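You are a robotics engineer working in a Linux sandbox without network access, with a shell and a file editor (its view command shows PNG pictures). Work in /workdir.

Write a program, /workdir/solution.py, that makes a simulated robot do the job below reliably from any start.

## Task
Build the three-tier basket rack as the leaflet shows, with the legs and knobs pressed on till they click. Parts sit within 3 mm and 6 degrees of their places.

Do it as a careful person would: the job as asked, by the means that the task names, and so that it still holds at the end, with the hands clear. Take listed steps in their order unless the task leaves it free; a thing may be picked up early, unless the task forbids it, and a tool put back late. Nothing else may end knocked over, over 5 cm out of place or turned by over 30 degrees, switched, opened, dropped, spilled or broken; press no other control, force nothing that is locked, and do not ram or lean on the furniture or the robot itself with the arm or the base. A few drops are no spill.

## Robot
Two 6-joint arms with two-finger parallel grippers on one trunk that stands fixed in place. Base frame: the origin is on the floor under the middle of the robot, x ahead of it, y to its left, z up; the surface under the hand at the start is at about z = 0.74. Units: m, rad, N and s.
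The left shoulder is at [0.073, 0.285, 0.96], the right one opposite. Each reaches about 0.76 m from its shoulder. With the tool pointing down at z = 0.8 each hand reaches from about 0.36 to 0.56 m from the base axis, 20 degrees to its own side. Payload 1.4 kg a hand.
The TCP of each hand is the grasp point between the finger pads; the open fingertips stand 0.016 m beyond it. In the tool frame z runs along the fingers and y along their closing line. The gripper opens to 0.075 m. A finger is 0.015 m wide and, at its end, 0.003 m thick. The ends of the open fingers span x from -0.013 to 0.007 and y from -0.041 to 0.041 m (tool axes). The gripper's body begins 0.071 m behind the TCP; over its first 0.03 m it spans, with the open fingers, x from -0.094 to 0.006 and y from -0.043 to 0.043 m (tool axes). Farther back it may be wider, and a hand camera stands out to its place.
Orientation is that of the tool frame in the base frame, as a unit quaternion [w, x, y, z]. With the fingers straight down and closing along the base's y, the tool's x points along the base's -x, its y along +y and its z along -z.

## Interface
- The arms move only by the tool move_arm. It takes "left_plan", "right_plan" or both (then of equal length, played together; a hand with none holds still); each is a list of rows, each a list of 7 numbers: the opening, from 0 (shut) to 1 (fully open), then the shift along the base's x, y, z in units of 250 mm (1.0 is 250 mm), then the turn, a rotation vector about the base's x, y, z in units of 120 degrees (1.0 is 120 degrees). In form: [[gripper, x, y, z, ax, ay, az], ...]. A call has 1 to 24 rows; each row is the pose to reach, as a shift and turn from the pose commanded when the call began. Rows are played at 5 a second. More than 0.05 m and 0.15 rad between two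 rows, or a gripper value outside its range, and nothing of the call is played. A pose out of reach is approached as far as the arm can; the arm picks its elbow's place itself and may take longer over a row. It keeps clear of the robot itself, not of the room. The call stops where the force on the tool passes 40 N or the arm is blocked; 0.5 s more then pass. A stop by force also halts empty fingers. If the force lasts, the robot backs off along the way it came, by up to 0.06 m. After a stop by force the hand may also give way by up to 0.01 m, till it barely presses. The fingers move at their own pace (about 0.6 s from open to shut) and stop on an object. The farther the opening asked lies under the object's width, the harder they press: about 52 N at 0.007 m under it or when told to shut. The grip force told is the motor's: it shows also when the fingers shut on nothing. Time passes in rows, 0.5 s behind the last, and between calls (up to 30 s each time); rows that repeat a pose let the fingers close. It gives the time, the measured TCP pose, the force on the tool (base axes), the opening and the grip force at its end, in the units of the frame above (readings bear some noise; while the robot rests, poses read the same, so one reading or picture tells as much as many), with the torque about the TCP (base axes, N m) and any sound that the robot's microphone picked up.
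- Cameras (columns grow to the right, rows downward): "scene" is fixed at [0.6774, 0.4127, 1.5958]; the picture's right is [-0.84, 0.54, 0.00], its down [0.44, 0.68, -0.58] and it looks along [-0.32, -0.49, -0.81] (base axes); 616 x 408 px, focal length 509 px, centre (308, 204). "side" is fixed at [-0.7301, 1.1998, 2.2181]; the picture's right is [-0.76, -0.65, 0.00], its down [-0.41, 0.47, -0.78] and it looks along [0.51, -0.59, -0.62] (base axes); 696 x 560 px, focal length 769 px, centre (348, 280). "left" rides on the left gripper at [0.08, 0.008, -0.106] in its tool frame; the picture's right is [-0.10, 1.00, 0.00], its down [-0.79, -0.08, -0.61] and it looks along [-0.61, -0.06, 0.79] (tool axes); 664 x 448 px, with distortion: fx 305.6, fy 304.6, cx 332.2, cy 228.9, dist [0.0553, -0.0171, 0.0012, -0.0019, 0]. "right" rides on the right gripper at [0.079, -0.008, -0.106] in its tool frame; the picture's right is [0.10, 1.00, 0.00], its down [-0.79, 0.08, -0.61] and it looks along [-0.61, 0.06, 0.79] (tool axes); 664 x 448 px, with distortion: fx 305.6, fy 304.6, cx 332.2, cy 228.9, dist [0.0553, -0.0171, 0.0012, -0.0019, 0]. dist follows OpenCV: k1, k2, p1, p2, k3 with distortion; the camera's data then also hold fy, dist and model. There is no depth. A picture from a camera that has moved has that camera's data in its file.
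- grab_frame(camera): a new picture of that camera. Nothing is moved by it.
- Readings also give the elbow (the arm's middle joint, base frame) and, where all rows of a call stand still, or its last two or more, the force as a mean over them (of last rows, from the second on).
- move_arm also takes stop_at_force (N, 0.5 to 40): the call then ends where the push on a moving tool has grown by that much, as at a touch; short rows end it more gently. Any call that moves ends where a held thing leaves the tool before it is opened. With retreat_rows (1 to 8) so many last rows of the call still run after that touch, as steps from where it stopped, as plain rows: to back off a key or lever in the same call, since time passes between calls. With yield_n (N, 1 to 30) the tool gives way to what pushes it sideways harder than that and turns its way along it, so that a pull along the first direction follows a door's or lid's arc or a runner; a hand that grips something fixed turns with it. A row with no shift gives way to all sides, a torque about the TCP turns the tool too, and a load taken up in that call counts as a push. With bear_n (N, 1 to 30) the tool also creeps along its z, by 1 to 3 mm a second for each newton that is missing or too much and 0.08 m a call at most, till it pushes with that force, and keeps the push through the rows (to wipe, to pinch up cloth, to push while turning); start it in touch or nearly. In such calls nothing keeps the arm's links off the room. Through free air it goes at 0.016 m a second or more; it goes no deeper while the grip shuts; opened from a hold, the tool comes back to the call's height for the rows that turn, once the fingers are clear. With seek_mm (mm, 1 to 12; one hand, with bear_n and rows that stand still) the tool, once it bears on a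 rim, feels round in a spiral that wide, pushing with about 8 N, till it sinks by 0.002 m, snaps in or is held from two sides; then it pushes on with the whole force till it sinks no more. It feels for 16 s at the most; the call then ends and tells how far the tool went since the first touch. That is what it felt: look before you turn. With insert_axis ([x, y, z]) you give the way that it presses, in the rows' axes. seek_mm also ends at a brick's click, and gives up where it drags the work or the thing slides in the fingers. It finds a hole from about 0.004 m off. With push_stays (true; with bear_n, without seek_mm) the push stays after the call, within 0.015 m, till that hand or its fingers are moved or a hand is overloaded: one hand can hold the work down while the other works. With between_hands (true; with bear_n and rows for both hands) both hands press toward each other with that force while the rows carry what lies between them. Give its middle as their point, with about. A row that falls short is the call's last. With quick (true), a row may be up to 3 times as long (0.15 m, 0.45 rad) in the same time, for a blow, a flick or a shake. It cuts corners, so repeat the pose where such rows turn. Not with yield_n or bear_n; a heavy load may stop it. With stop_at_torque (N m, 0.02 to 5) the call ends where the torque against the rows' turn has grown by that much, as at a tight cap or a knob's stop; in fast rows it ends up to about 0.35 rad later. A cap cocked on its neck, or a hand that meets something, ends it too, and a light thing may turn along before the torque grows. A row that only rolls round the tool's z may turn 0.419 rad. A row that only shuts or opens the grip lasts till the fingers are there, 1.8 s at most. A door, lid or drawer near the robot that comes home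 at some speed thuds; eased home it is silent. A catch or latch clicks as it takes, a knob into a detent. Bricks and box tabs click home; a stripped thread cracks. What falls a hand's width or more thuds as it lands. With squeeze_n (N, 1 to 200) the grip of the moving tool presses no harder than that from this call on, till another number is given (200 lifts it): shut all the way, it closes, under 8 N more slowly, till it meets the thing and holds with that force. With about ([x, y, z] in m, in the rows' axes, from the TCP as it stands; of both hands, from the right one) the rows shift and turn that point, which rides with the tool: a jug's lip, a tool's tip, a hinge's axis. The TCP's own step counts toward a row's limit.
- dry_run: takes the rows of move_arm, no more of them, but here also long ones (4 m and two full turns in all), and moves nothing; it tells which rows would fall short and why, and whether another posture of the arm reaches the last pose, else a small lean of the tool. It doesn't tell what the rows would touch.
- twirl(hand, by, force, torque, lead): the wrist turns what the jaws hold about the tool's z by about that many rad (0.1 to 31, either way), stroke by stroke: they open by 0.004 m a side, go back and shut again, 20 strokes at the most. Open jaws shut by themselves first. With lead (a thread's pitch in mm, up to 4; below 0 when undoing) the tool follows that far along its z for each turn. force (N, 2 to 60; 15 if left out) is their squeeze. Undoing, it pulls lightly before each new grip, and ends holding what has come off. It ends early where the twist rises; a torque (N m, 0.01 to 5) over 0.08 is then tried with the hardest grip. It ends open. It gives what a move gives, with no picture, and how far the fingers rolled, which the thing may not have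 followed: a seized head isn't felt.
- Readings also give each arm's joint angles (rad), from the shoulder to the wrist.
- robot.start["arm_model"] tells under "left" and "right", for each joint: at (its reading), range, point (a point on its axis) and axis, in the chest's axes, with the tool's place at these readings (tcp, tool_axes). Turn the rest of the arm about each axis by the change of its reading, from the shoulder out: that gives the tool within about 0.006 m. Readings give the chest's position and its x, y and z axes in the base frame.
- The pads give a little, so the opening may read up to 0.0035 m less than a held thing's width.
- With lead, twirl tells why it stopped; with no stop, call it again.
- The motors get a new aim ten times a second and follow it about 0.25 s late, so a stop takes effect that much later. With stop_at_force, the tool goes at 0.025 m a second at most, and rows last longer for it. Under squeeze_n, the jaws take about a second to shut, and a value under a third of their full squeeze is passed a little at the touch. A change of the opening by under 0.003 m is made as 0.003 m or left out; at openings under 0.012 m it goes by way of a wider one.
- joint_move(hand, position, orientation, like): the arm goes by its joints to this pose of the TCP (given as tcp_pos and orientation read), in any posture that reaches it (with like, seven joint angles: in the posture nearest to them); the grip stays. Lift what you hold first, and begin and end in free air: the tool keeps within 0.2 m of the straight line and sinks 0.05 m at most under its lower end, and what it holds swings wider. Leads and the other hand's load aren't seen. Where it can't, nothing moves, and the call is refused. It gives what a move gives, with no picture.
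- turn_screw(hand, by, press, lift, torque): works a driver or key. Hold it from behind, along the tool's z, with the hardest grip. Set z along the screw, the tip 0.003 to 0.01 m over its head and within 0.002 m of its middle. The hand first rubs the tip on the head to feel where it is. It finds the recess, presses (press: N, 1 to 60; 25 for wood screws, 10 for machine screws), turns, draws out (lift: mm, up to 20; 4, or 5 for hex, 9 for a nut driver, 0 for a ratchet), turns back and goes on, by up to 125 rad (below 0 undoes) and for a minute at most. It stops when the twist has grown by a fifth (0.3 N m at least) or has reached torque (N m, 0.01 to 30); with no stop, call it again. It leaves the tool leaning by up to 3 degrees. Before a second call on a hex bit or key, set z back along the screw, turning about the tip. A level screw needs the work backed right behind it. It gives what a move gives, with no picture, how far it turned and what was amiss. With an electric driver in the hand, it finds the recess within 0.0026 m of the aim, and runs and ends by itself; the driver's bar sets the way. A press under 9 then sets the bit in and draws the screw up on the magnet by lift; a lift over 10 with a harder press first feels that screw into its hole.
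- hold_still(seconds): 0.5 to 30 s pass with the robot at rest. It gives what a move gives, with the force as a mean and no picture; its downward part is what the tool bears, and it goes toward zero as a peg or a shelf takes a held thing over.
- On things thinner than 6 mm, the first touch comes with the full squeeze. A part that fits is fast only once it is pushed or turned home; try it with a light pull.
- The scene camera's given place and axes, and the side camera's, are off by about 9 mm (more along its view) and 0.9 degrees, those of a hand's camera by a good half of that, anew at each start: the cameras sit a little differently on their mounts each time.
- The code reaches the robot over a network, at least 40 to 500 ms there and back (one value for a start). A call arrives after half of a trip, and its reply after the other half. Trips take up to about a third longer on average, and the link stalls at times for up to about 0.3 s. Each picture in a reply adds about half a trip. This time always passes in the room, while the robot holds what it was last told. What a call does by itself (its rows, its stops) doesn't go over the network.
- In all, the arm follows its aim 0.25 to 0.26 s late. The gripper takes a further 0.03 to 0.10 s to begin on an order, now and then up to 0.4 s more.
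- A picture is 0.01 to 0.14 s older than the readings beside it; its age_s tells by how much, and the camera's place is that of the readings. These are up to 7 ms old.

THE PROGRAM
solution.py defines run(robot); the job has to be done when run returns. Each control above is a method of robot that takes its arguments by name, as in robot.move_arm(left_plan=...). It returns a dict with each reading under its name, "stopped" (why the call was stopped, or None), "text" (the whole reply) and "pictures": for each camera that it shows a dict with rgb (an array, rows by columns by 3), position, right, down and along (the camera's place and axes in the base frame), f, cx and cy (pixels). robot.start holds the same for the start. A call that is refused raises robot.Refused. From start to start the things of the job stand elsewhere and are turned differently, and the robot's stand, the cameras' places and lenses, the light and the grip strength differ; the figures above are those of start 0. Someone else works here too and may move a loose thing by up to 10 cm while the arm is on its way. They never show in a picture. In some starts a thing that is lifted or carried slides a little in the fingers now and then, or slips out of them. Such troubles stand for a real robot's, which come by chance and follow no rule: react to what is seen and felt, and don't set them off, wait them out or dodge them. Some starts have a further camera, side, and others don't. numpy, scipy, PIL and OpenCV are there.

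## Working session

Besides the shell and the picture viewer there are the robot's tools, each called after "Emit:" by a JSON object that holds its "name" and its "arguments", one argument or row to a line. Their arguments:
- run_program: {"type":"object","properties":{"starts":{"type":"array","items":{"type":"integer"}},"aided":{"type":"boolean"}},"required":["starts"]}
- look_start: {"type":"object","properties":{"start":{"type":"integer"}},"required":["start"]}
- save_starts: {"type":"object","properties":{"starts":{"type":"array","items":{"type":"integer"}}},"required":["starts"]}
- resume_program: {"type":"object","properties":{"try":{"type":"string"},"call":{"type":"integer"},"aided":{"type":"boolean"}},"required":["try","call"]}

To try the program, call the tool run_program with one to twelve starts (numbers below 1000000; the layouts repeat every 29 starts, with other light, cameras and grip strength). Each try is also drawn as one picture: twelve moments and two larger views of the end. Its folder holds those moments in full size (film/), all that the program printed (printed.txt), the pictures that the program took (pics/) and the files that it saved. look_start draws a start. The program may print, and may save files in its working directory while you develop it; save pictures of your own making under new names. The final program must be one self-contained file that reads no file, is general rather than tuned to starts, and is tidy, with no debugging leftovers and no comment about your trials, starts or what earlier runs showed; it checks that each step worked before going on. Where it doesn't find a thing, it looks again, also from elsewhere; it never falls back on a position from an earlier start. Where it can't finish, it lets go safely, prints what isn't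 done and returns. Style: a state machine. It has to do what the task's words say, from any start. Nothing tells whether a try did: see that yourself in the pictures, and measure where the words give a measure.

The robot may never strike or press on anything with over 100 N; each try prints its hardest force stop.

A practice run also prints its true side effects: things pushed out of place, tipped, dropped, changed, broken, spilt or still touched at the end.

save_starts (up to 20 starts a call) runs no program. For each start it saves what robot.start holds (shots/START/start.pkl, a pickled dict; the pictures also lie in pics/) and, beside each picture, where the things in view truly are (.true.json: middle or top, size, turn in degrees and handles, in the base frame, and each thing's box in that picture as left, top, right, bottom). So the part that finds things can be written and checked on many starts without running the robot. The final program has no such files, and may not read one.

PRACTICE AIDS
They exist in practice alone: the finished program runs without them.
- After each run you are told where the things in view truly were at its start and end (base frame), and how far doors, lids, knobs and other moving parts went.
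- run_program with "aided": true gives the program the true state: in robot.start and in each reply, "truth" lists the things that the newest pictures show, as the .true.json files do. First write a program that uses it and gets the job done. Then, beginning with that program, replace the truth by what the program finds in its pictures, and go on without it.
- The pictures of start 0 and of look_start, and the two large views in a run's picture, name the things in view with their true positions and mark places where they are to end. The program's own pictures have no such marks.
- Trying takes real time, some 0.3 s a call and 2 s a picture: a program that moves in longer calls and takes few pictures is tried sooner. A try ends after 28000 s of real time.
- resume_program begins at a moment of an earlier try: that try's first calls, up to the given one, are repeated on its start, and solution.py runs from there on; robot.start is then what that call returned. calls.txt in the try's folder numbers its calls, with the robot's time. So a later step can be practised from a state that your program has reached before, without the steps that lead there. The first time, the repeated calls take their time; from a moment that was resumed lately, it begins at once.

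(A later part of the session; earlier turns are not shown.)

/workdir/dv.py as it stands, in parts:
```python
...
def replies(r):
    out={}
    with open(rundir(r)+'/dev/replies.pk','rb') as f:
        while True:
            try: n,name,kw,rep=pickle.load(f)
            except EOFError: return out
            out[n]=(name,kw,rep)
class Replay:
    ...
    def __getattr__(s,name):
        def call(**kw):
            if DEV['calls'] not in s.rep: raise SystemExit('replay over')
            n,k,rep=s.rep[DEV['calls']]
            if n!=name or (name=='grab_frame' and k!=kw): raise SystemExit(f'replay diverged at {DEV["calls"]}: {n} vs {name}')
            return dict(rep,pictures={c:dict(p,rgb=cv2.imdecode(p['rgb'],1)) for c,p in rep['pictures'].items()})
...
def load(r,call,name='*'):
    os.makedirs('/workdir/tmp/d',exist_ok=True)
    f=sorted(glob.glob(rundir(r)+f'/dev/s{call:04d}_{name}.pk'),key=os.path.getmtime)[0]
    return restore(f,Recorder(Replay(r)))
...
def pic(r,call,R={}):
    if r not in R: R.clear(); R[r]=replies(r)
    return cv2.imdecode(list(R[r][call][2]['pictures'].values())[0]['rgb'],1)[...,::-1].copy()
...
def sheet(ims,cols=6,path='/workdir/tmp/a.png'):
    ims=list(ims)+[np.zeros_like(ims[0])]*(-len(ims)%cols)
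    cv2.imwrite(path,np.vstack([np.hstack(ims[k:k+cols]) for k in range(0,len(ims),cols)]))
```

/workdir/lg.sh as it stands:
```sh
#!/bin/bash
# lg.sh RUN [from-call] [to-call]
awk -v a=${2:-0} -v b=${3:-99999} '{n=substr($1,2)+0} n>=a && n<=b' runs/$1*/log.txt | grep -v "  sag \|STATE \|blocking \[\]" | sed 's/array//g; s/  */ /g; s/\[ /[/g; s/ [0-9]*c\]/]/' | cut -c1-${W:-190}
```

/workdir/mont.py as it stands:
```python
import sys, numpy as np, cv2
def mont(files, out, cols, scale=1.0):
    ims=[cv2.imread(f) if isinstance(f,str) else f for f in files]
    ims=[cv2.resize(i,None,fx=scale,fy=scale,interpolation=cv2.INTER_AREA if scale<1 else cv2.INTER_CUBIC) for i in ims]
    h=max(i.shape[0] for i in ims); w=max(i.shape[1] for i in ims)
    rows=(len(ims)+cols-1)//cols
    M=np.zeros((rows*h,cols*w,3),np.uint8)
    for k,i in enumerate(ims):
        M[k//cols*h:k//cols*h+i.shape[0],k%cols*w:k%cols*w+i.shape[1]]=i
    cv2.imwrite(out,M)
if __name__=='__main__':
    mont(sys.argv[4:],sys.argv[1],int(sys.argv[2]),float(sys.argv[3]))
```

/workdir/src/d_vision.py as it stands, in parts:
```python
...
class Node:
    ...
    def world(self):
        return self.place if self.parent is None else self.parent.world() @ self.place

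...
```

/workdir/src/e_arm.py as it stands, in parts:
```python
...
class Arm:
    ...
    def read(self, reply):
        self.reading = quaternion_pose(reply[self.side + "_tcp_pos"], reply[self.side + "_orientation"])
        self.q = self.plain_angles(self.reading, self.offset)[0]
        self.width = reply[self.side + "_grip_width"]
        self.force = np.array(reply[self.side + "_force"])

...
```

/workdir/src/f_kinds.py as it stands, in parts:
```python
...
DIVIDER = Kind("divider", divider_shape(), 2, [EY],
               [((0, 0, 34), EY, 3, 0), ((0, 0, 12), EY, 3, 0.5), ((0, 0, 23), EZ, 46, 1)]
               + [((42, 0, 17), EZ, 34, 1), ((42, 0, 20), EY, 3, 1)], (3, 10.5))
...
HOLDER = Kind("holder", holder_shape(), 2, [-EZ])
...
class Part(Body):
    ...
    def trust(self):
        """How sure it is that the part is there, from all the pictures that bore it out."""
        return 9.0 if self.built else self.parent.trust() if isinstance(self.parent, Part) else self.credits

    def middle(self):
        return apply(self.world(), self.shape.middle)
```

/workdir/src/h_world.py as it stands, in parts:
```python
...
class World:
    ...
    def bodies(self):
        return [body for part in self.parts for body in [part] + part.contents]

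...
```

View /workdir/tmp/a.png

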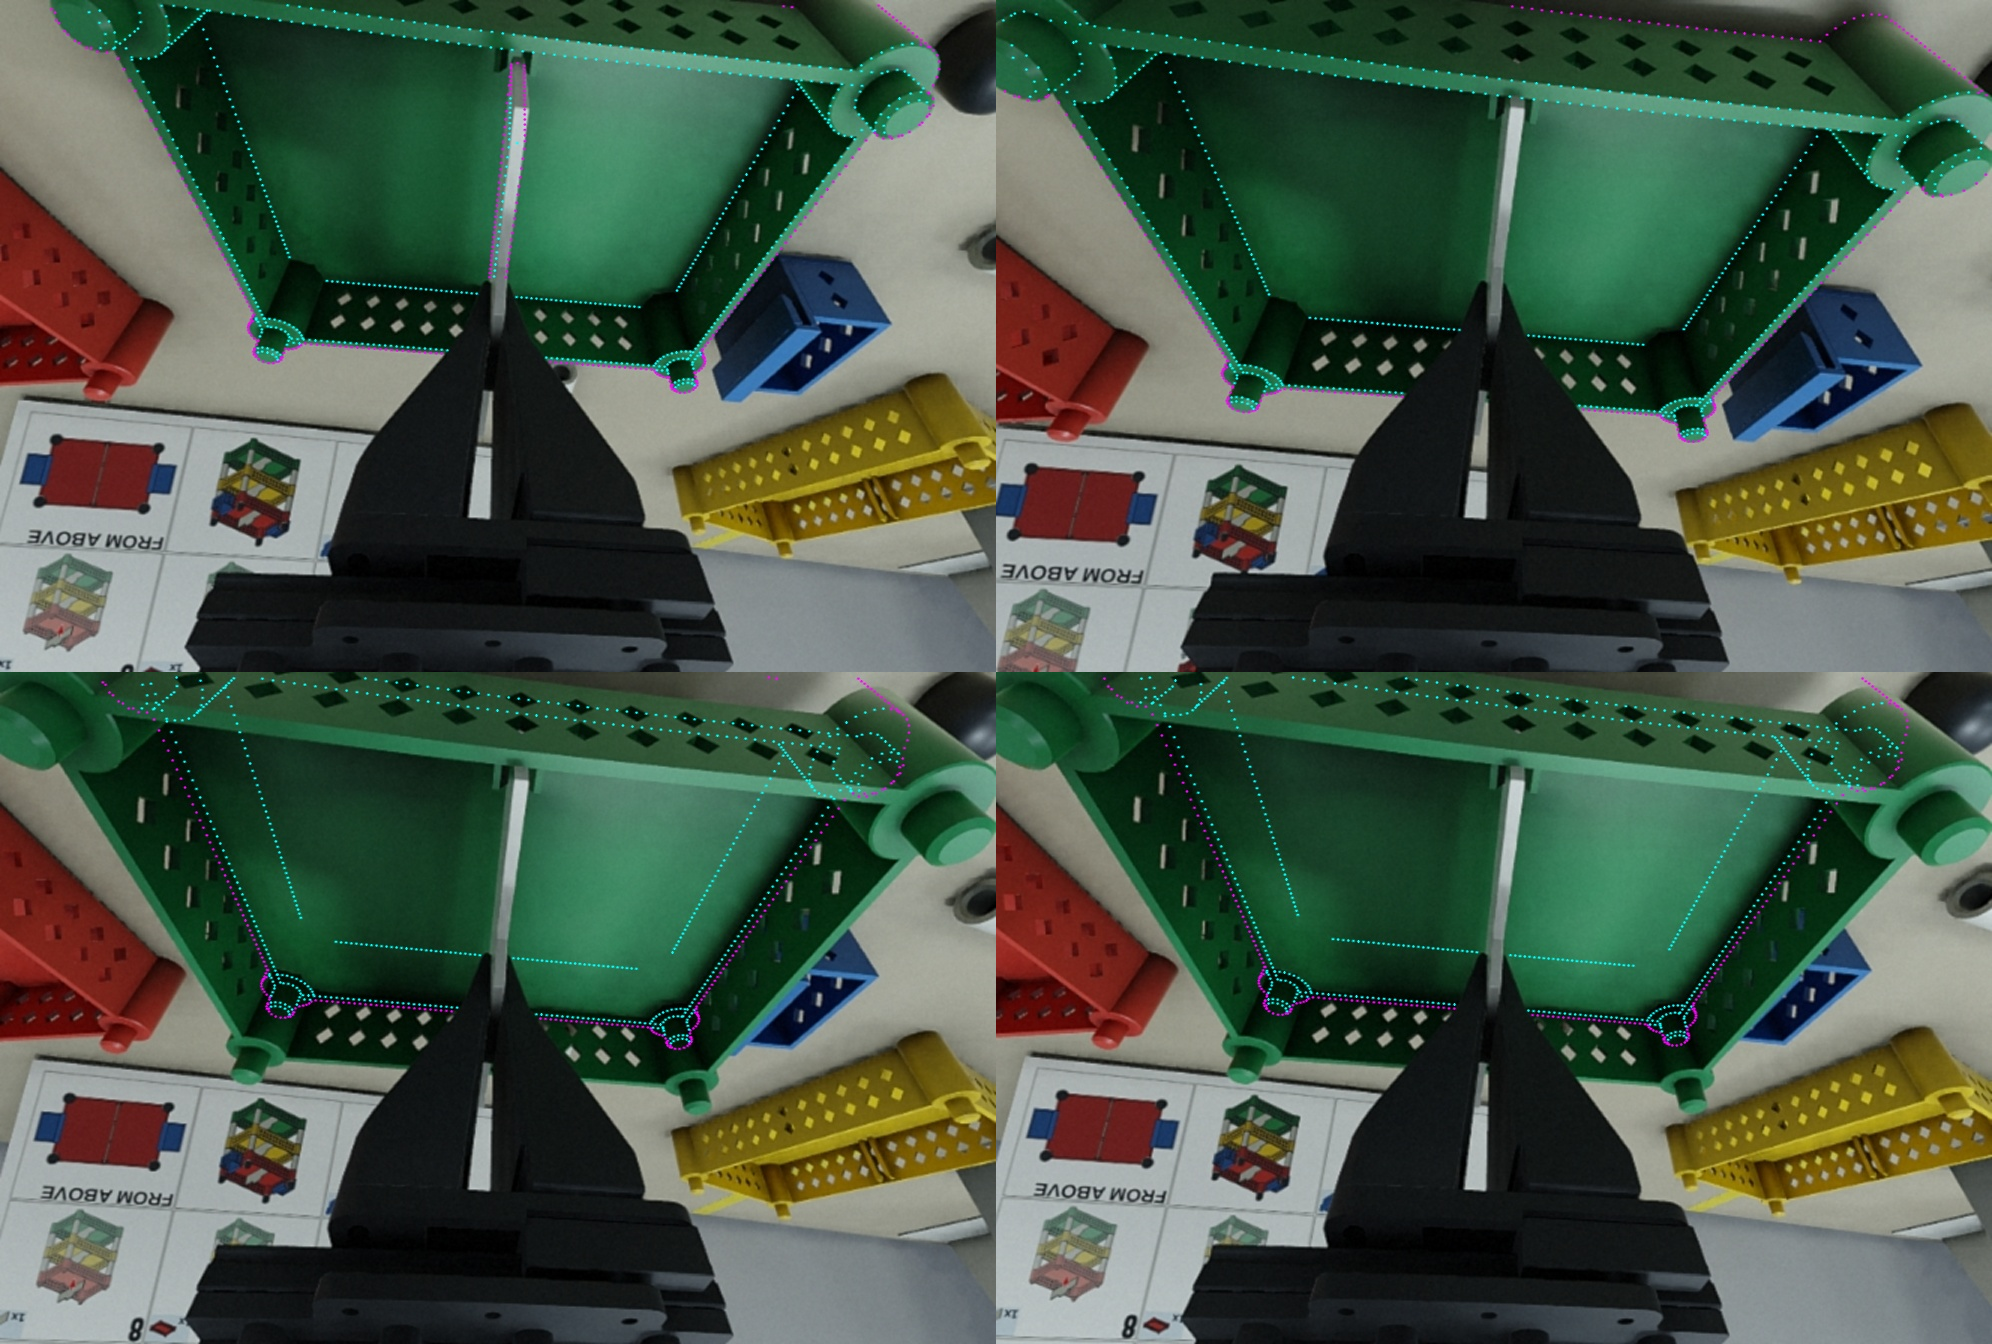

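```bash
cd /workdir; W=150 ./lg.sh 026_start1/ 76 182 2>/dev/null || true; W=150 awk '{n=substr($1,2)+0} n>=76' runs/026_start1/log.txt | grep -v "  sag \|STATE \|wiggled\|nudged" | sed 's/array//g; s/  */ /g; s/\[ /[/g; s/ [0-9]*c\]/]/' | cut -c1-130
```

```text
[76 190s] closed 2.3 3.0
[77 192s] SPOILT [4.18 0. -2.61 0. 7.66 0. ]
[80 200s] held divider shown 0.50 score 0.77 edges 0.76 [-0. -0.12 0. -0.44 -0. -0.59]
[80 200s] rack shown 0.77 score 0.96 edges 0.93 [([0.75, -1.18, 0. , 0. , -0. , -0.15]), ([-0.19, 0.29, -0.69, -0.06, 0.19, 0. ])]
[82 204s] held divider shown 0.50 score 0.74 edges 0.81 [-0. 0.07 0. 0.09 0. -0.1 ]
[82 204s] rack shown 0.82 score 0.94 edges 0.91 [([0.02, -0.06, 0. , -0. , -0. , -0.02]), ([-0.01, 0.02, -0.23, 0.1 , 0.02, 0. ])]
[82 204s] aligned [-0.93 0.24 -1.36 -0.15 0. 0.26]
[83 208s] down [18.38 9.62 22.02 2.17 -4.18 -0.09] [0.9 0. 8.8]
[89 222s] rack shown 0.91 score 0.92 edges 0.87 [([11.29, 5.67, -0. , 0. , 0. , 0.67]), ([-2.82, -1.42, 0.64, -0.11, -0.02, -0.02]
[89 222s] seen [-6.95 -0.85 24.47 0.35 -1.66 -0.79]
[91 226s] held divider shown 0.50 score 0.80 edges 0.81 [-0. 0.02 -0. 0.24 0. 0.01]
[91 226s] rack shown 0.85 score 0.95 edges 0.93 [([-0.1 , -2.1 , 0. , 0. , -0. , 0.28]), ([0.03, 0.52, -0.37, -0. , 0.03, -0. ])]
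[94 235s] across rack 0.7255083179297597 0.8431048720066059
[94 235s] held divider ACROSS shown 0.83 score 0.52 edges 0.84 [-2.06 0.03 1.08 0.17 -9.07 0.23]
[96 239s] held divider shown 0.49 score 0.92 edges 0.96 [-0. 0.11 -0. 0.09 0. 0.2 ]
[96 239s] rack shown 0.90 score 0.93 edges 0.90 [([-0.26, 0.76, -0. , 0. , -0. , 0.13]), ([0.06, -0.19, 0.02, -0.09, 0.01, -0. ])]
[96 239s] aligned [-0.47 -0.67 -4.17 -0.35 -0.04 -0.18]
[98 243s] held divider shown 0.49 score 0.88 edges 0.88 [-0. 0. -0. -0.02 0. -0. ]
[98 243s] rack shown 0.89 score 0.94 edges 0.90 [([-0.26, -0.01, -0. , -0. , 0. , -0.06]), ([0.07, 0. , 0.06, 0.02, -0.03, 0. ])]
[98 243s] aligned [0.05 0.58 0.02 0.14 -0.17 0.25]
[99 247s] down [16.24 8.41 26.2 2.01 -3.69 -0.1 ] [-0.6 -1.2 9. ]
[104 259s] rack shown 0.90 score 0.93 edges 0.89 [([5.86, 1.78, -0. , -0. , 0. , -0.07]), ([-1.47, -0.44, 0.89, 0.11, 0.04, 0. ])]
[104 259s] seen [-3.37 0.34 15.82 0.96 -0.93 0.13]
[106 263s] held divider shown 0.49 score 0.65 edges 0.67 [-0. -0.16 0. -0.13 0. -0.16]
[106 263s] rack shown 0.94 score 0.14 edges 0.22 [([0., 0., 0., 0., 0., 0.]), ([0., 0., 0., 0., 0., 0.])]
[107 266s] PRINT the green basket isn't where it was
[110 272s] refound 0 0.8937256078681707 [4.66 -0.66 0. -0. 0. -0.02]
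[110 272s] PLAN white divider r c0.0 at[284. -339. 1072.] tilt9 -> SEAT r c0.3 at[483. -40. 783.] tilt8 grasp [-1. -1. 37.] [0.13 
[113 280s] held divider shown 0.49 score 0.77 edges 0.78 [-0. -0.05 0. -0.12 -0. 0.06]
[113 280s] rack shown 0.83 score 0.95 edges 0.93 [([-3.18, -1.26, 0. , 0. , -0. , -0.15]), ([0.79, 0.31, -1.63, -0.05, -0.02, 0. ]
[115 284s] held divider shown 0.49 score 0.73 edges 0.78 [-0. -0.02 0. -0.01 -0. 0.03]
[115 284s] rack shown 0.90 score 0.94 edges 0.90 [([-0.2 , -0.32, -0. , -0. , -0. , 0.01]), ([0.05, 0.08, 0.24, 0.01, 0.04, -0. ])
[115 284s] aligned [0.34 -1.82 1.06 -0.03 0.01 -0.25]
[117 288s] held divider shown 0.49 score 0.75 edges 0.79 [-0. 0. 0. -0.01 -0. -0. ]
[117 288s] rack shown 0.88 score 0.94 edges 0.91 [([-0.67, 0.63, -0. , 0. , 0. , 0.1 ]), ([0.17, -0.16, 0.53, -0.03, -0.13, -0. ])
[117 288s] aligned [1.66 -0.59 3.53 0.15 -0.24 -0.11]
[119 291s] held divider shown 0.49 score 0.74 edges 0.80 [-0. -0. 0. 0. -0. 0.]
[119 291s] rack shown 0.89 score 0.95 edges 0.92 [([0.37, -0.31, 0. , 0. , -0. , 0. ]), ([-0.09, 0.08, -0.34, -0.03, 0.16, -0. ])]
[119 291s] aligned [-0.43 2.37 -1.49 0.08 0.15 0.22]
[120 295s] down [9.62 3.33 20.83 0.91 -2.47 -0.06] [1. 1.1 9.9]
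[126 310s] rack shown 0.93 score 0.92 edges 0.88 [([7.3 , 0.32, -0. , -0. , 0. , 4.62]), ([-1.83, -0.08, 0.43, 0.01, -0.07, -0.11]
[126 310s] seen [-5.28 3.2 22.47 0.13 -0.83 -4.61]
[128 314s] held divider shown 0.49 score 0.70 edges 0.71 [0. -0.07 0. -0.18 -0. -0.22]
[128 314s] rack shown 0.95 score 0.93 edges 0.90 [([-0.05, -1.3 , 0. , 0. , 0. , -0.01]), ([0.01, 0.33, -0.8 , -0.03, -0.02, 0. ])
[131 323s] across rack 0.6825842696629213 0.8511979823455234
[131 323s] held divider ACROSS shown 0.86 score 0.68 edges 0.98 [-0.85 -0.06 1.25 0.44 -11.25 0.44]
[131 323s] PRINT the divider has slid in the fingers
[131 323s] aside divider inf
[131 323s] PLAN white divider r c0.0 at[480. -39. 837.] tilt8 -> spot r c0.2 at[328. -284. 790.] tilt15 grasp [-1. 0. 38.] [-0.06 
[134 331s] held divider shown 0.48 score 0.90 edges 0.83 [-0. 0.19 -0. -0.24 -0. 0. ]
[136 335s] laid [1.3 -0.13 0.17 0.1 0. -0.04]
[139 338s] focus divider shown 1.00 score 0.93 edges 0.93 [0.34 4.99 0. -0. 0. 0.42] [-0. -0. -0.07 -0.1 -0.67 0. ]
[139 338s] PLAN white divider l c0.7 at[330. -275. 786.] tilt48 -> SEAT l c0.5 at[483. -43. 781.] tilt36 grasp [3. 0. 35.] [-0.59 
[143 351s] focus divider shown 1.00 score 0.64 edges 0.57 [5.5 -2.68 -0. -0. -0. -1.94] [-0. -0. 1.52 0.01 0.69 0. ]
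[143 351s] restance [5.86 -2.68 0. 0. -0. -1.94]
[144 356s] at grasp [-0.8 1.32 -3.29 0.03 0.18 0.01]
[145 357s] closed 2.3 3.0
[149 366s] held divider shown 0.45 score 0.76 edges 0.62 [0. -0.1 -0. -0.16 0. -0.24]
[149 366s] rack shown 0.80 score 0.93 edges 0.88 [([5.82, 1.72, 0. , 0. , -0. , 0.18]), ([-1.46, -0.43, -1.45, -0.08, 0.17, -0. ])
[151 370s] held divider shown 0.45 score 0.78 edges 0.66 [0. -0. -0. 0. 0. -0.]
[151 370s] rack shown 0.78 score 0.91 edges 0.86 [([0.03, -0.04, -0. , 0. , -0. , 0.06]), ([-0.01, 0.01, 0.61, -0.08, -0. , -0. ])
[151 370s] aligned [-1.89 -0.19 -2.41 0.06 0.08 -0.03]
[153 374s] held divider shown 0.45 score 0.81 edges 0.69 [0. 0. -0. -0.03 -0. 0.01]
[153 374s] rack shown 0.76 score 0.91 edges 0.85 [([0.01, 0.04, 0. , -0. , 0. , 0.06]), ([-0. , -0.01, -0.38, 0.05, -0.06, -0. ])]
[153 374s] aligned [0.08 -0.24 -1.05 0.05 -0.1 -0.11]
[154 378s] down [8.72 -8.06 28.54 -1.84 -2.16 -0.14] [-2.5 1.5 9.3]
[160 393s] rack shown 0.75 score 0.91 edges 0.86 [([3.18, -3.59, 0. , 0. , 0. , 0.11]), ([-0.8 , 0.9 , -0.09, 0.02, 0.03, -0. ])]
[160 393s] seen [0.59 1.92 29.17 -1.45 -1.03 -0.13]
[162 397s] held divider shown 0.45 score 0.68 edges 0.51 [0. 0. 0. 0. 0. 0.]
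[162 397s] rack shown 0.71 score 0.94 edges 0.90 [([-0.56, -0.57, 0. , 0. , -0. , -0.12]), ([0.14, 0.14, -0.47, -0.02, 0.04, 0. ])
[167 411s] across rack 0.498046875 0.8604797979797979
[167 411s] held divider ACROSS shown 0.86 score 0.42 edges 0.78 [6.56 -0.15 2.76 0.57 14.66 0.32]
[168 414s] PRINT the divider has slid in the fingers
[168 414s] PLAN white divider l c0.0 at[488. -42. 838.] tilt36 -> SEAT l c1.5 at[492. -45. 784.] tilt51 grasp [2. -1. 38.] [-0.77 
[170 417s] held divider shown 0.32 score 0.82 edges 0.89 [-0. -0.13 -0. -0.35 0. -0.18]
[170 417s] rack shown 0.53 score 0.92 edges 0.88 [([-0.71, -0.94, -0. , 0. , 0. , -0.09]), ([0.18, 0.24, 0.6 , -0.03, -0.05, 0. ])
[172 421s] held divider shown 0.32 score 0.85 edges 0.89 [-0. -0. -0. -0.01 0. 0.01]
[172 421s] rack shown 0.69 score 0.90 edges 0.86 [([0.28, -0.28, -0. , -0. , 0. , -0.03]), ([-0.07, 0.07, 0.12, 0.03, -0.03, 0. ])
[172 421s] aligned [-1.47 1.44 -1.47 0.34 0.32 0.13]
[174 425s] held divider shown 0.32 score 0.82 edges 0.86 [-0. 0. -0. 0.04 0. -0.01]
[174 425s] rack shown 0.69 score 0.90 edges 0.87 [([0.07, 0.37, -0. , -0. , -0. , -0.02]), ([-0.02, -0.09, 0.15, 0.07, 0.03, 0. ])
[174 425s] aligned [-0.63 -0.03 -1.68 0.18 0.12 -0.21]
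[175 429s] down [15.64 -12.53 32.82 -3.09 -3.84 0.33] [-2.6 2.8 9.1]
[179 438s] rack shown 0.69 score 0.85 edges 0.80 [([-0.93, 0.51, -0. , 0. , 0. , 0.47]), ([0.23, -0.13, 0.3 , -0.05, -0.18, -0.01]
[179 438s] seen [0.41 -0.42 3.66 0.1 -0.23 -0.33]
[182 442s] rack shown 0.91 score 0.90 edges 0.86 [([-1.29, -0.94, 0. , -0. , -0. , -0.3 ]), ([0.32, 0.23, -0.89, 0.02, 0.25, 0.01]
[182 442s] CHECK divider shown 0.67 score 0.97 edges 1.00 [-0.59 -0.01 0.17 0.23 0.36 -0.01]
```

```bash
cd /workdir; W=150 ./lg.sh 026_start4 0 100 | grep -v "held\|laid\|closed\|at grasp"; cat src/c_parts.py | sed -n 1,140p
```

```text
[22 45s] missing [('holder', 'wood'), ('divider', 'white')]
[24 63s] missing [('holder', 'wood'), ('divider', 'white')]
[27 70s] missing [('holder', 'wood'), ('divider', 'white')]
[30 78s] missing [('holder', 'wood'), ('divider', 'white')]
[33 84s] missing [('holder', 'wood'), ('divider', 'white')]
[36 92s] missing [('holder', 'wood'), ('divider', 'white')]
[39 100s] missing [('holder', 'wood'), ('divider', 'white')]
[42 108s] missing [('holder', 'wood'), ('divider', 'white')]
[45 116s] missing [('holder', 'wood'), ('divider', 'white')]
[48 124s] missing [('holder', 'wood'), ('divider', 'white')]
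[51 130s] missing [('holder', 'wood'), ('divider', 'white')]
[54 138s] missing [('holder', 'wood'), ('divider', 'white')]
[57 147s] site [0.46 -0.08] 90.0
[57 147s] aside cup 2.6154067549020708
[57 147s] PLAN blue cup r c0.4 at[410. 47. 768.] tilt0 -> spot r c0.2 at[406. -314. 768.] tilt0 grasp [0. -4. 28.] [0. 0. -1.]
[60 158s] focus cup shown 1.00 score 0.89 edges 0.95 [2.68 1.42 0. -0. 0. 0.24] [-0. -0. -0.08 0.12 0.03 -0. ]
[60 158s] restance [2.68 1.41 0. 0. -0. 0.24]
[71 176s] focus cup shown 1.00 score 0.91 edges 0.85 [-1.01 0.31 0. -0. 0. 0.15] [0. -0. -0.56 0.09 -0.21 -0. ]
[71 176s] PLAN green basket r c0.4 at[457. -193. 773.] tilt0 -> spot r c0.4 at[458. -169. 773.] tilt0 grasp [93. -2. 33.] [0. 0. -1.]
[73 181s] focus basket shown 0.73 score 0.91 edges 0.92 [-2.51 -1.61 -0. -0. -0. 0.1 ] [0. 0. 0.38 0.19 -0.02 -0. ]
[73 181s] restance [-2.34 -1.62 0. 0. 0. 0.1 ]
[84 196s] focus basket shown 0.76 score 0.91 edges 0.93 [-1.08 1.04 0. -0. -0. 0.16] [0. -0. -0.82 0.34 -0.02 -0. ]
[84 196s] PRINT no white divider can be found
[84 196s] missing [('holder', 'wood'), ('divider', 'white')]
[87 204s] missing [('holder', 'wood'), ('divider', 'white')]
[90 210s] missing [('holder', 'wood'), ('divider', 'white')]
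[92 215s] PLAN white divider r c0.3 at[350. -426. 784.] tilt9 -> SEAT r c0.3 at[456. -74. 782.] tilt9 grasp [2. 0. 36.] [-0.16 0. -0.99]
[94 219s] focus divider shown 0.71 score 0.98 edges 0.84 [-1.74 -0.39 -0. -0. 0. -0.07] [0. 0. 0.22 0.15 -0.54 0. ]
[94 219s] restance [-1.73 -0.43 0. 0. 0. -0.07]
[97 225s] SPOILT [11.57 0. 0.79 0. 4.03 0. ]
[100 231s] rack shown 0.63 score 0.95 edges 0.91 [([0.88, 0.13, 0. , -0. , -0. , 0.04]), ([-0.22, -0.03, -0.27, 0.23, 0.09, -0. ])]


# ---------------------------------------------------------------- the parts

TABLE = 0.74
HOLED = ("green", "yellow", "red", "blue", "black")
COLOURS = {  # tests on light, blueness, redness, and on the first two against the bench nearby
    "green": lambda light, blue, red, lift, tint: [(0.15 * np.clip(light + 0.6, 0, 0.4) - red - 0.16) / 0.1,
                                                   (0.2 - blue - red * 0.2) / 0.1],
    "red": lambda light, blue, red, lift, tint: [(red - 0.45) / 0.15],
    "yellow": lambda light, blue, red, lift, tint: [(-blue - 0.5) / 0.2, (0.42 - red) / 0.08, (red + 0.1) / 0.08,
                                                    (-blue - 2.6 * red) / 0.1],
    "blue": lambda light, blue, red, lift, tint: [(blue - 0.45) / 0.15],
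    "wood": lambda light, blue, red, lift, tint: [(-blue - 0.13) / 0.06, (red - 0.07) / 0.04, (0.5 - red) / 0.08,
                                                  (blue + 3.2 * red) / 0.08, (-blue - 0.6 * red) / 0.08],
    "black": lambda light, blue, red, lift, tint: [(2.4 * np.clip(blue, 0, 0.25) - light - 0.85) / 0.2, (blue + 0.24) / 0.08,
                                                   (0.5 - blue) / 0.1, (0.21 - np.abs(red + 0.03)) / 0.06],
    "white": lambda light, blue, red, lift, tint: [(tint - 0.032) / 0.02 + lift / 0.16, (0.16 - blue) / 0.03,
                                                   (0.085 - np.abs(red)) / 0.03, (light + 0.55) / 0.15,
                                                   (tint + 0.04) / 0.03],
    "dark": lambda light, blue, red, lift, tint: [(-lift - 0.4) / 0.15],
    "bench": lambda light, blue, red, lift, tint: [(0.04 - np.abs(tint)) / 0.015, (0.05 - np.abs(red)) / 0.02,
                                                   (light + 0.7) / 0.15],
}


def basket_shape(post=10.9, deck=41.5, stud=5.4, top=53.6, wx=94.55, wy=64.55, wall=3.1, rim=41.9, floor=5.9):
    s = Shape(2.5)
    for i in (-1, 1):
        for j in (-1, 1):
            s.cylinder(i * 90, j * 60, (0, deck), post)
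            s.cylinder(i * 90, j * 60, (deck, top - 1.2), stud)
            s.cylinder(i * 90, j * 60, (top - 1.2, top), stud - 1.2, (False, True))
        s.box((-90, 90), (i * wy, i * (wy - wall)), (1.8, rim))
        s.box((i * wx, i * (wx - wall)), (-60, 60), (1.8, rim))
        s.box((-5, 5), (i * 56, i * 62), (floor, 39), edges=False)
    s.box((wall - wx, wx - wall), (wall - wy, wy - wall), (1.8, floor))
    return s.finish()


def leg_shape(radius=10.0, body=59.7, stud=5.5, top=71.7, bevel=1.2):
    s = Shape(1.5)
    s.cylinder(0, 0, (0, body), radius)
    s.cylinder(0, 0, (body, top - bevel), stud, (True, False))
    s.circle(0, 0, 0, 7.2)
    s.cylinder(0, 0, (top - bevel, top), stud - bevel, (False, True))
    return s.finish()


def knob_shape(radius=10.68, side=16.0, top=24.0):
    s = Shape(1.0)
    s.cylinder(0, 0, (0, side), radius, (True, False))
    s.dome(side, radius, top - side)
    return s.finish()


def divider_shape(half=60.6, thick=1.5, top=34.0, tab=46.0, tab_foot=22.0, tab_top=16.0):
    s = Shape(2.0)
    s.box((-half, half), (-thick, thick), (0, top), edges=False)
    grip = [(-tab_foot, top), (tab_foot, top), (tab_top, tab), (-tab_top, tab)]
    s.prism(*[[(x, y, z) for x, z in grip] for y in (-thick, thick)], edges=False)
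    side = [(half, 0), (half, top), (tab_foot, top), (tab_top, tab)]
    outline = side + [(-x, z) for x, z in side[::-1]]
    for k, (x, z) in enumerate(outline):
        for y in (-thick, thick):
            s.line((x, y, z), (outline[k - 1][0], y, outline[k - 1][1]))
        s.line((x, -thick, z), (x, thick, z))
    return s.finish()


def holder_shape(half=67.8, wide=50.0, base=7.6, pitch=36.0, pocket=6.9, top=21.7, length=66.5):
    s = Shape(2.5)
    s.box((-half, half), (-wide, wide), (0, base))
    for y in (-pitch, 0, pitch):
        s.box((-length, length), (y - pocket, y + pocket), (base, top))
    return s.finish()


def cup_shape(half=29.0, deep=18.0, wall=3.0, rim=36.8, top=44.6, reach=25.1, lip=3.0, low=25.8, under=41.6):
    s = Shape(2.0)
    s.box((-half, half), (-deep, wall - deep), (0, rim), edges=False)
    s.box((-half, half), (deep - wall, deep), (0, top), edges=False)
    for i in (-1, 1):
        s.box((i * half, i * (half - wall)), (-deep, deep), (0, rim), edges=False)
    s.box((-half, half), (-deep, deep), (0, wall), edges=False)
    s.box((-half, half), (deep - wall, reach), (under, top), edges=False)
    s.box((-half, half), (reach - lip, reach), (low, top), edges=False)
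    side = [(-deep, rim), (-deep, 0), (deep, 0), (deep, under), (reach - lip, under), (reach - lip, low), (reach, low),
            (reach, top), (deep - wall, top), (deep - wall, rim)]
    for k, (y, z) in enumerate(side):
        for x in (-half, half):
            s.line((x, y, z), (x, *side[k - 1]))
        s.line((-half, y, z), (half, y, z)) if k < 9 else None
    inner = half - wall
    s.line((-inner, wall - deep, rim), (inner, wall - deep, rim))
    for x in (-inner, inner):
        s.line((x, wall - deep, rim), (x, deep - wall, rim))
    return s.finish()


# z, back, front, inner and outer face of a finger whose pad lies at y = 0 (tool axes, mm)
FINGER = np.array([(-62, -78.0, 7.7, 4.1, 26.2), (-50, -65.0, 7.56, 2.9, 21.28), (-40, -54.0, 7.45, 1.95, 17.18),
                   (-30, -43.25, 7.34, 1.0, 13.09), (-20, -32.65, 7.23, 0, 8.99), (-13, -28.15, 7.15, 0, 6.24),
                   (-5, -23.05, 7.07, 0, 4.84), (3, -17.75, 6.98, 0, 3.5), (10, -11.35, 6.9, 0, 2.31),
                   (13.6, -8.2, 6.75, 0, 1.7)])


def finger_shape(side):
    s = Shape(1.0)
    cuts = [[(x, side * y, z) for x, y in ((back, inner), (back, outer), (front, outer), (front, inner))]
            for z, back, front, inner, outer in FINGER]
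    for k, (near, far) in enumerate(zip(cuts, cuts[1:])):
        s.prism(near, far, edges=False)
        if 0 < k < 8:
            s.line(near[2], far[2])
        if k > 3:
            s.line(near[0], far[0])
    s.line(cuts[-1][2], cuts[-1][3])
    return s.finish()


def palm_shape():
    s = Shape()
    for y in range(-52, 52, 13):
        s.box((-92, 9), (y, y + 13), (-100, -62), edges=False)
    return s.finish()


def trunk_shape():
    s = Shape(50)
    s.box((-130, 170), (-440, 440), (760, 835), edges=False)
    s.cylinder(-50, 0, (830, 1600), 55)
    for side in (-1, 1):
        s.cylinder(60, side * 300, (830, 1000), 55)
    return s.finish()


FINGERS = {side: finger_shape(side) for side in (-1, 1)}
PALM = palm_shape()
TRUNK = trunk_shape()
```

```bash
cd /workdir; cat src/h_world.py; cat src/g_find.py
```

```text
# ---------------------------------------------------------------- what is known of the bench

CELL = 0.01
CELLS = np.stack(np.meshgrid(*(np.arange(low, high + CELL / 2, CELL) for low, high in zip(BENCH_LOW, BENCH_HIGH)),
                             TABLE + CELL * np.arange(19), indexing="ij"), -1)
FAR = 0.04
WALL = 0.015


class World:
    """The parts found so far, the bench's near and right edges (a wall stands just beyond the right one), and the space
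    over the bench that no camera has yet seen to be empty."""

    def __init__(self, arms):
        self.arms = arms
        self.parts, self.ghosts = [], []
        self.unknown = np.ones(CELLS.shape[:3], bool)
        self.cleanness = np.zeros(CELLS.shape[:2])
        self.near, self.right = 0.385, -0.48
        self.field = None

    def bodies(self):
        return [body for part in self.parts for body in [part] + part.contents]

    def standing(self):
        """The bodies that no hand holds."""
        return [body for body in self.bodies() if all(body is not arm.held for arm in self.arms)]

    def remove(self, part):
        for group in [self.parts] + [other.contents for other in self.parts]:
            if part in group:
                group.remove(part)

    def carve(self, view):
        """Whatever lies between the camera and the bench or a known part is empty."""
        bench, known = (view.likeness("bench") > 0).astype(np.uint8), np.zeros(view.open.shape, np.uint8)
        for body in self.standing():
            if body.middle()[2] < TABLE + 0.06:
                known |= cv2.dilate(view.silhouette(body.shape, body.world()), disc(3))
        plain = cv2.morphologyEx(bench | (view.likeness("yellow") > 0), cv2.MORPH_OPEN, disc(2))
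        _, labels, stats, _ = cv2.connectedComponentsWithStats(plain | known)
        light = np.bincount(labels.ravel(), view.channels()[0].ravel()) / np.maximum(stats[:, 4], 1)
        plain &= ((stats[:, 4] > 0.05 * plain.size) | (light > -0.12))[labels]  # a dim island is the side of something else
        plain = cv2.morphologyEx(plain | known, cv2.MORPH_CLOSE, disc(4))
        ok, at, _ = self.steeply_seen(view, CELLS[self.unknown])
        ok[ok] = plain[at] > 0
        self.unknown[self.unknown] = ~ok
        self.field = None
        ok, at, ranges = self.steeply_seen(view, CELLS[:, :, 0])
        to_dirt = cv2.distanceTransform(bench | known | (view.open == 0), cv2.DIST_L2, 3)[at] * ranges / view.focus[0]
        votes = np.where(to_dirt < 0.7 * CELL, -1.5, np.where(known[at], 0.2, 1)) * np.minimum(0.35 / ranges, 1) ** 2
        self.cleanness[ok] = np.clip(self.cleanness[ok] + votes, -1, 1.4)
        top = ndimage.binary_opening(~self.unknown[:, :, 0] & (self.cleanness > 0), np.ones((3, 3)))
        self.near = min([0.385] + list(CELLS[top.sum(1) > 14, 0, 0, 0] - CELL))
        self.right = min([-0.48] + list(CELLS[0, top.sum(0) > 6, 0, 1] - CELL))

    @staticmethod
    def steeply_seen(view, points):
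        """Which points a picture shows from above, and their pixels and ranges."""
        eye = view.world()[:3, 3]
        pixels, ok = view.shown(apply(inv(view.world()), points))
        ranges = np.linalg.norm(points - eye, axis=-1)
        ok &= eye[2] - points[..., 2] > 0.35 * ranges
        return ok, tuple(pixels[ok].round().astype(int).T[::-1]), ranges[ok]

    def foreign(self, points):
        """How far points lie from anything unknown that stands on the bench."""
        if self.field is None:
            solid = np.logical_and.accumulate(self.unknown, 2)
            solid[..., :2] &= solid[..., 2:3]
            solid = ndimage.binary_opening(solid, np.ones((2, 2, 1)))
            solid[(CELLS[..., 0] < self.near + 0.025) | (CELLS[..., 1] < self.right + 0.025)] = False
            padded = np.pad(solid, ((10, 10), (10, 10), (0, 10)))
            self.field = (ndimage.distance_transform_edt(~padded) - ndimage.distance_transform_edt(padded)) * CELL
        index = (points - CELLS[0, 0, 0]) / CELL + [10, 10, 0]
        return ndimage.map_coordinates(self.field, index.T, order=1, mode="nearest") - 0.4 * CELL

    @staticmethod
    def under(points):
        """The index of the bench's cell under each point."""
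        index = np.clip(((points[..., :2] - BENCH_LOW) / CELL).round().astype(int), 0, np.array(CELLS.shape[:2]) - 1)
        return index[..., 0], index[..., 1]

    def bare(self, points):
        """Whether the bench has been seen under each point."""
        return ~self.unknown[:, :, 0][self.under(points)]

    def clean(self, points):
        """Whether not even a thin thing, such as a cable, lies under each point."""
        return self.cleanness[self.under(points)] > 0

    def room(self, centres, radii, skip=(), other=None, far=FAR):
        """For each set of balls, how far it is from touching anything or the other balls, up to far."""
        sets = centres.reshape(-1, len(radii), 3)
        rooms = np.minimum((np.minimum(sets[..., 2] - TABLE, sets[..., 1] - self.right + WALL) - radii).min(1), far)
        clear = rooms > -5 * MM
        if clear.any():
            points, sizes = sets[clear].reshape(-1, 3), np.tile(radii, clear.sum())
            room = np.minimum(self.foreign(points) - sizes, np.repeat(rooms[clear], len(radii)))
            lows, highs = (np.ascontiguousarray(points.T) + sign * (sizes + np.maximum(room, 0)) for sign in (-1, 1))
            near = (lows[0] < TRUNK.high[0] + 5 * MM) & (sizes < 0.053)
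            room[near] = np.minimum(room[near], TRUNK.distance(points[near]) - sizes[near] - 5 * MM)
            for body in self.standing() + self.ghosts:
                if body not in skip:
                    place = body.world()
                    middle, half = apply(place, body.shape.middle), np.abs(place[:3, :3]) @ (body.shape.high - body.shape.low) / 2
                    near = np.flatnonzero(((lows < (middle + half)[:, None]) & (highs > (middle - half)[:, None])).all(0))
                    if len(near):
                        room[near] = np.minimum(room[near], body.shape.distance(apply(inv(place), points[near])) - sizes[near])
            if other:
                room = np.minimum(room, ball_room(points, *other, far + radii.max()) - sizes)
            rooms[clear] = room.reshape(-1, len(radii)).min(1)
        return rooms.reshape(centres.shape[:-2])


def ball_room(points, centres, radii, far=0.1):
    """How far each point lies outside all of these balls, up to far."""
    room, reach = np.full(len(points), far), far + radii[:, None]
    near = np.arange(len(points))
    for axis, (low, high) in enumerate(zip((centres - reach).min(0), (centres + reach).max(0))):
        near = near[(points[near, axis] > low) & (points[near, axis] < high)]
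    for chunk in np.array_split(near, len(near) // 4000 + 1):
        room[chunk] = np.minimum((cdist(points[chunk], centres) - radii).min(1), far)
    return room


# ---------------------------------------------------------------- finding parts in a picture

BENCH_LOW, BENCH_HIGH = np.array([0.19, -0.78]), np.array([0.87, 0.62])
MADE_OUT = 0.55
UNUSUAL = 0.09


def loose(shift, turn, lift=0.7 * MM, lean=0.2 * DEG):
    """Standard deviations of a pose that is free mostly in the plane."""
    return np.array([shift, shift, lift, lean, lean, turn])


class Evidence:
    """How well one picture bears out a body at its pose."""

    def __init__(self, view, body, others):
        match = Match(view, body, others, False)
        self.shown = self.edges = self.fill = self.spill = self.score = 0.0
        if match.outer.sum() < 12:
            return
        relative = inv(view.world()) @ body.world()
        self.shown = len(match.points) / max(len(body.shape.in_sight(inv(relative)[:3, 3])[0]), 1)
        match.search(1.5)
        self.edges = np.average((np.abs(match.errors()) < 1.0) & (match.weights > 0), weights=0.4 + 0.6 * match.outer)
        pixels, normals = view.project(match.in_camera())[match.outer], match.normals[match.outer]
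        like = view.likeness(body.colour)
        self.fill = (sample(like, pixels[:, None] - normals[:, None] * [[2], [3.5], [5]]) > 0).any(1).mean()
        self.spill = (sample(like, pixels[:, None] + normals[:, None] * [[2.5], [4]]) > 0.3).all(1).mean()
        self.score = 0.6 * self.edges + 0.4 * self.fill - 0.5 * self.spill + 0.08 * (body.kind is HOLDER)


def lattice(*steps):
    """Nudges on a grid, given by (largest, step) in mm or degrees for each of the six axes, or 0 for none."""
    ticks = [np.arange(-step[0], step[0] + 0.01, step[1]) if step else [0.0] for step in steps]
    return np.stack(np.meshgrid(*ticks), -1).reshape(-1, 6) * ([MM] * 3 + [DEG] * 3)


def locate(view, bodies, free, others, searches, least=MADE_OUT):
    """Fit the bodies in several ways from the same start, and keep the fit that bears the first of them out best. A
    search is a reach in pixels, or a lattice of nudges to be tried on the first free node."""
    nodes, best = list(free), None
    priors = [node.place for node in nodes]
    for search in searches:
        spreads, reach = dict(free), search
        if not np.isscalar(search):
            spreads[nodes[0]], reach = np.maximum(free[nodes[0]], search.max(0) / 3), 3
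            view.scan(bodies, others, nodes[0], search, spreads[nodes[0]])
        Fit([view], spreads, bodies, others, reach)
        seen = Evidence(view, bodies[0], others)
        if not best or seen.edges > best[0].edges + 0.04:
            best = seen, [node.place for node in nodes]
        for node, prior in zip(nodes, priors):
            node.place = prior
        if best[0].edges > 0.76:
            break
    for node, place in zip(nodes, best[1] if best[0].edges >= least else priors):
        node.place = place
    return best[0]


LEG_SIDES = np.vstack([ring(0, 0, z * MM, (10 if z < 60 else 5.5) * MM, 14) for z in range(2, 72, 4)])
LEG_MOUTH = np.vstack([ring(0, 0, 0, radius * MM, 8) for radius in (1.5, 3.5)])
ROLLS = lattice((24, 2), (4, 4 / 3), 0, 0, 0, (8, 4))
NUDGES = lattice((4, 1), (4, 1), 0, 0, 0, (6, 2))


def shading(view, leg, others, nudges):
    """The poses of a lying leg for nudges along, across and round it, and how well the picture has each white on
    top, dark in the socket and not white beyond its outline."""
    eye = apply(inv(leg.place), view.world()[:3, 3])
    top = LEG_SIDES[unit(LEG_SIDES * [1, 1, 0]) @ leg.place[2, :3] > 0.4]
    top = top[(leg.shape.hit(eye, top - eye) > 1 - 1.5 * MM / np.linalg.norm(eye)) & view.unhidden(leg, top, others)]
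    top = top[view.shown(apply(inv(view.world()) @ leg.place, top))[1]]
    rim, _, normals, outer = view.outline(leg, others)
    frame = flat_pose(*leg.middle(), math.atan2(leg.place[1, 2], leg.place[0, 2]))
    places = frame @ poses(nudges[:, :3], turns(nudges[:, 5], 2)) @ inv(frame) @ leg.place
    if len(top) < 8 or outer.sum() < 16:
        return places, np.zeros(len(places))
    cameras = inv(view.world()) @ places

    def share(colour, points, aside=0):
        pixels = view.project(points @ np.swapaxes(cameras[:, :3, :3], 1, 2) + cameras[:, None, :3, 3]) + aside
        return (1 + sample(view.likeness(colour), pixels).mean(1)) / 2

    socket, stud = np.clip(np.array([-1, 1]) * unit(eye)[2] / 2 - 0.1, 0, 0.25)
    return places, (share("white", top) - share("white", rim[outer][::2], 2 * normals[outer][::2])
                    - socket * (1 - share("dark", LEG_MOUTH)) - stud * share("dark", LEG_MOUTH + leg.shape.high * EZ))


def settle(view, part, others, free, searches):
    """Fit a loose part to a picture. A lying leg has too faint an outline, and is fitted by its shading, both ways round."""
    if part.kind is not LEG or abs(part.place[2, 2]) > 0.5:
        return locate(view, [part] + part.contents, free, others, searches, 0)
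    fits, priors = [], [node.place for node in free]
    for turn in (0, math.pi):
        part.place = pose(part.middle()) @ flat_pose(0, 0, 0, turn) @ pose(-part.middle()) @ part.place
        for _ in range(2):
            places, scores = shading(view, part, others, ROLLS)
            part.place = places[(scores - 0.1 * np.abs(ROLLS) @ [1, 1, 0, 0, 0, 0.05]).argmax()]
        seen = locate(view, [part], {**free, part: np.minimum(free[part], loose(2 * MM, 3 * DEG))}, others, (3, NUDGES), 0)
        seen.score = 0.35 * seen.edges + 0.65 * shading(view, part, others, np.zeros((1, 6)))[1][0]
        fits.append((seen, [node.place for node in free]))
        for node, prior in zip(free, priors):
            node.place = prior
    seen, places = fits[int(fits[1][0].score > fits[0][0].score + 0.01)]
    for node, place in zip(free, places):
        node.place = place
    return seen


def unexplained(view, colour, known):
    """The likeness to a colour, without what the known bodies account for or may hide."""
    like = view.likeness(colour)
    for body in known:
        mask = view.silhouette(body.shape, body.world())
        if body.colour == colour:
            like[cv2.dilate(mask, disc(3)) > 0] = 0
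        else:
            like[(mask > 0) & (like < 0)] *= 0.3
    return like


class Blob:
    """A patch of one colour, in a window of the picture that is scaled to suit a kind of part."""

    def __init__(self, view, kind, like, mask, floor):
        self.view, self.kind, self.floor = view, kind, floor
        self.centre = np.array([columns.mean(), rows.mean()])
        self.point = view.point_at(self.centre, floor + min(kind.shape.middle[2], 0.02))
        if self.point is None or (self.point[:2] < BENCH_LOW).any() or (self.point[:2] > BENCH_HIGH).any():
            self.point = None
            return
        seen = apply(inv(view.world()), self.point)
        reach = kind.shape.radius * view.focus[0] * np.linalg.norm(seen) / seen[2] ** 2
        self.scale, self.rim = min(1.0, 36 / reach), disc(int(min(reach, 36) / 6) + 1)
        self.area = len(rows) * self.scale ** 2
        self.low = np.array([columns.min(), rows.min()]) - 1.5 * reach
        size = ((np.array([columns.max(), rows.max()]) + 1.5 * reach - self.low) * self.scale).astype(int)
        near = np.where(cv2.dilate(mask, disc(3)) > 0, like, np.minimum(like, 0))
        to_window = np.c_[np.eye(2) * self.scale, (0.5 - self.low) * self.scale - 0.5]
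        self.like, self.unlike = (cv2.warpAffine(cv2.blur(np.maximum(sign * near, 0), (round(1 / self.scale),) * 2),
                                                 to_window, tuple(int(n) for n in size)) for sign in (1, -1))

    def drawn(self, place):
        return self.view.silhouette(self.kind.shape, place, self.scale, self.low, self.like.shape)

    def slid(self, place, start, end):
        """The pose slid along its floor as from one pixel to another."""
        start, end = (self.view.point_at(pixel, self.point[2]) for pixel in (start, end))
        return None if start is None or end is None else pose(end - start) @ place

    def guess(self, rest, yaw):
        """The pose of this rest and yaw whose silhouette overlaps the patch best, and that overlap."""
        place = flat_pose(self.point[0], self.point[1], self.floor, yaw) @ rest
        for _ in range(2):
            mask = self.drawn(place)
            m = cv2.moments(mask * (self.like + self.unlike + 0.05))
            if m["m00"] < 3 or self.area < 0.15 * m["m00"]:
                return 0.0, place
            centre = self.low + np.array([m["m10"], m["m01"]]) / m["m00"] / self.scale
            place = self.slid(place, centre, self.centre)
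            if place is None:
                return 0.0, place
        mask = self.drawn(place)
        wide = cv2.dilate(mask, self.rim)
        x, y, w, h = cv2.boundingRect(wide)
        if w < 3:
            return 0.0, place
        mask, wide = (a[y:y + h, x:x + w].astype(np.float32) for a in (mask, wide))
        inside, wrong, whole = (cv2.matchTemplate(a, b, cv2.TM_CCORR)
                                for a, b in ((self.like, mask), (self.unlike, mask), (self.like, wide)))
        overlap = inside / (whole + wrong + 0.2 * (mask.sum() - inside - wrong) + 1)
        _, best, _, at = cv2.minMaxLoc(overlap)
        place = self.slid(place, self.centre, self.centre + (np.array(at) - [x, y]) / self.scale)
        return (0.0 if place is None else best), place

    def guesses(self, rests):
        if self.point is None:
            return []
        return [self.guess(rest, yaw) for rest in rests
                for yaw in np.arange(0, 2 * math.pi / (self.kind.fold if abs(rest[2, 2]) > 0.99 else 1), 15 * DEG)]


def floor_under(view, mask, known):
    """The level of the basket's floor, or else the bench, on which a patch of the picture lies."""
    pixel, floors = np.argwhere(mask).mean(0)[::-1], [TABLE]
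    for basket in known:
        if basket.kind is BASKET and basket.world()[2, 2] > 0.99:
            floor = basket.world()[2, 3] + FLOOR
            point = view.point_at(pixel, floor + 8 * MM)
            if point is not None and (np.abs(apply(inv(basket.world()), point)[:2]) < POSTS[-1, :2]).all():
                floors.append(floor)
    return max(floors)


def find(view, kind, colour, known, rests=None, free=None, least=0.7, level=TABLE):
    """The parts of a kind that a picture shows besides the known bodies, best first."""
    found = []
    like = unexplained(view, colour, known)
    if kind is HOLDER:
        like = np.maximum(like, cv2.morphologyEx(np.minimum(like, 1), cv2.MORPH_CLOSE, disc(14)))
    solid = cv2.morphologyEx((like > 0.3).astype(np.uint8), cv2.MORPH_CLOSE, disc(1))
    count, labels, stats, _ = cv2.connectedComponentsWithStats(solid)
    blobs = [(labels == k).astype(np.uint8) for k in range(1, count) if stats[k, 4] > 40]
    while blobs:
        blob = blobs.pop()
        floor = level if kind in (BASKET, HOLDER) else floor_under(view, blob, known)
        options = Blob(view, kind, like, blob, floor).guesses(rests or kind.rests)
        options.sort(key=lambda option: -option[0])
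        tried, best = [], None
        for score, place in options:
            if score < max(0.4, options[0][0] - 0.18) or len(tried) == 4:
                break
            if any(kind.alike(place, other) for other in tried):
                continue
            tried.append(place)
            part = Part(kind, colour, place)
            seen = settle(view, part, known + found + part.contents, {part: loose(0.01, 0.2) if free is None else free},
                          (12 if kind.shape.radius > 0.04 else 7,))
            part.score = seen.score - 0.1 * (1 - seen.shown) - UNUSUAL * kind.tipped(place)
            if seen.shown > 0.4 and part.score > (best.score if best else least):
                part.distance = np.linalg.norm(part.middle() - view.world()[:3, 3]) / seen.shown ** 0.5
                part.place, best = kind.level(part.place, place) if free is None else part.place, part
        if best:
            found.append(best)
            taken = cv2.dilate(view.silhouette(kind.shape, best.place), disc(2)) > 0
            like[taken] = 0
            if (blob[taken] > 0).any() and blob[~taken].sum() > 0.25 * blob[taken].sum():
                blobs.append(blob * ~taken)
    return sorted(found, key=lambda part: -part.score)
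```

```bash
cd /workdir; cat > t30.py <<'E'
exec(open('dv.py').read())
for c in (22,24,54,84,90,92):
    job,_=load('026_start4',c)
    print(c,[(p.kind.name,np.round(p.middle(),3),round(p.trust(),2)) for p in job.world.parts if p.kind is HOLDER], [ (round(p.trust(),2)) for p in job.world.bodies() if p.kind is DIVIDER])
R=replies('026_start4')
ims=[]
for n,(name,kw,rep) in R.items():
    if name=='grab_frame' and n<=92 and kw['camera']=='right':
        im=cv2.resize(pic('026_start4',n),(332,224)); cv2.putText(im,str(n),(3,14),0,.5,(0,0,255),2); ims.append(im)
sheet(ims,5)
E
python3 t30.py
```

```text
22 [('holder', array([ 0.32, -0.43,  0.75]), np.float64(0.18))] [np.float64(0.18), np.float64(0.18), np.float64(0.18)]
24 [('holder', array([ 0.31, -0.43,  0.75]), np.float64(0.18))] [np.float64(0.18), np.float64(0.18), np.float64(0.18)]
54 [('holder', array([ 0.31, -0.43,  0.75]), np.float64(0.18))] [np.float64(0.18), np.float64(0.18), np.float64(0.18)]
84 [('holder', array([ 0.31, -0.43,  0.75]), np.float64(0.18))] [np.float64(0.18), np.float64(0.18), np.float64(0.18)]
90 [('holder', array([ 0.31, -0.43,  0.75]), np.float64(0.18))] [np.float64(0.18), np.float64(0.18), np.float64(0.18)]
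92 [('holder', array([ 0.32, -0.44,  0.75]), np.float64(0.51))] [np.float64(0.51), np.float64(0.51), np.float64(0.51)]
```

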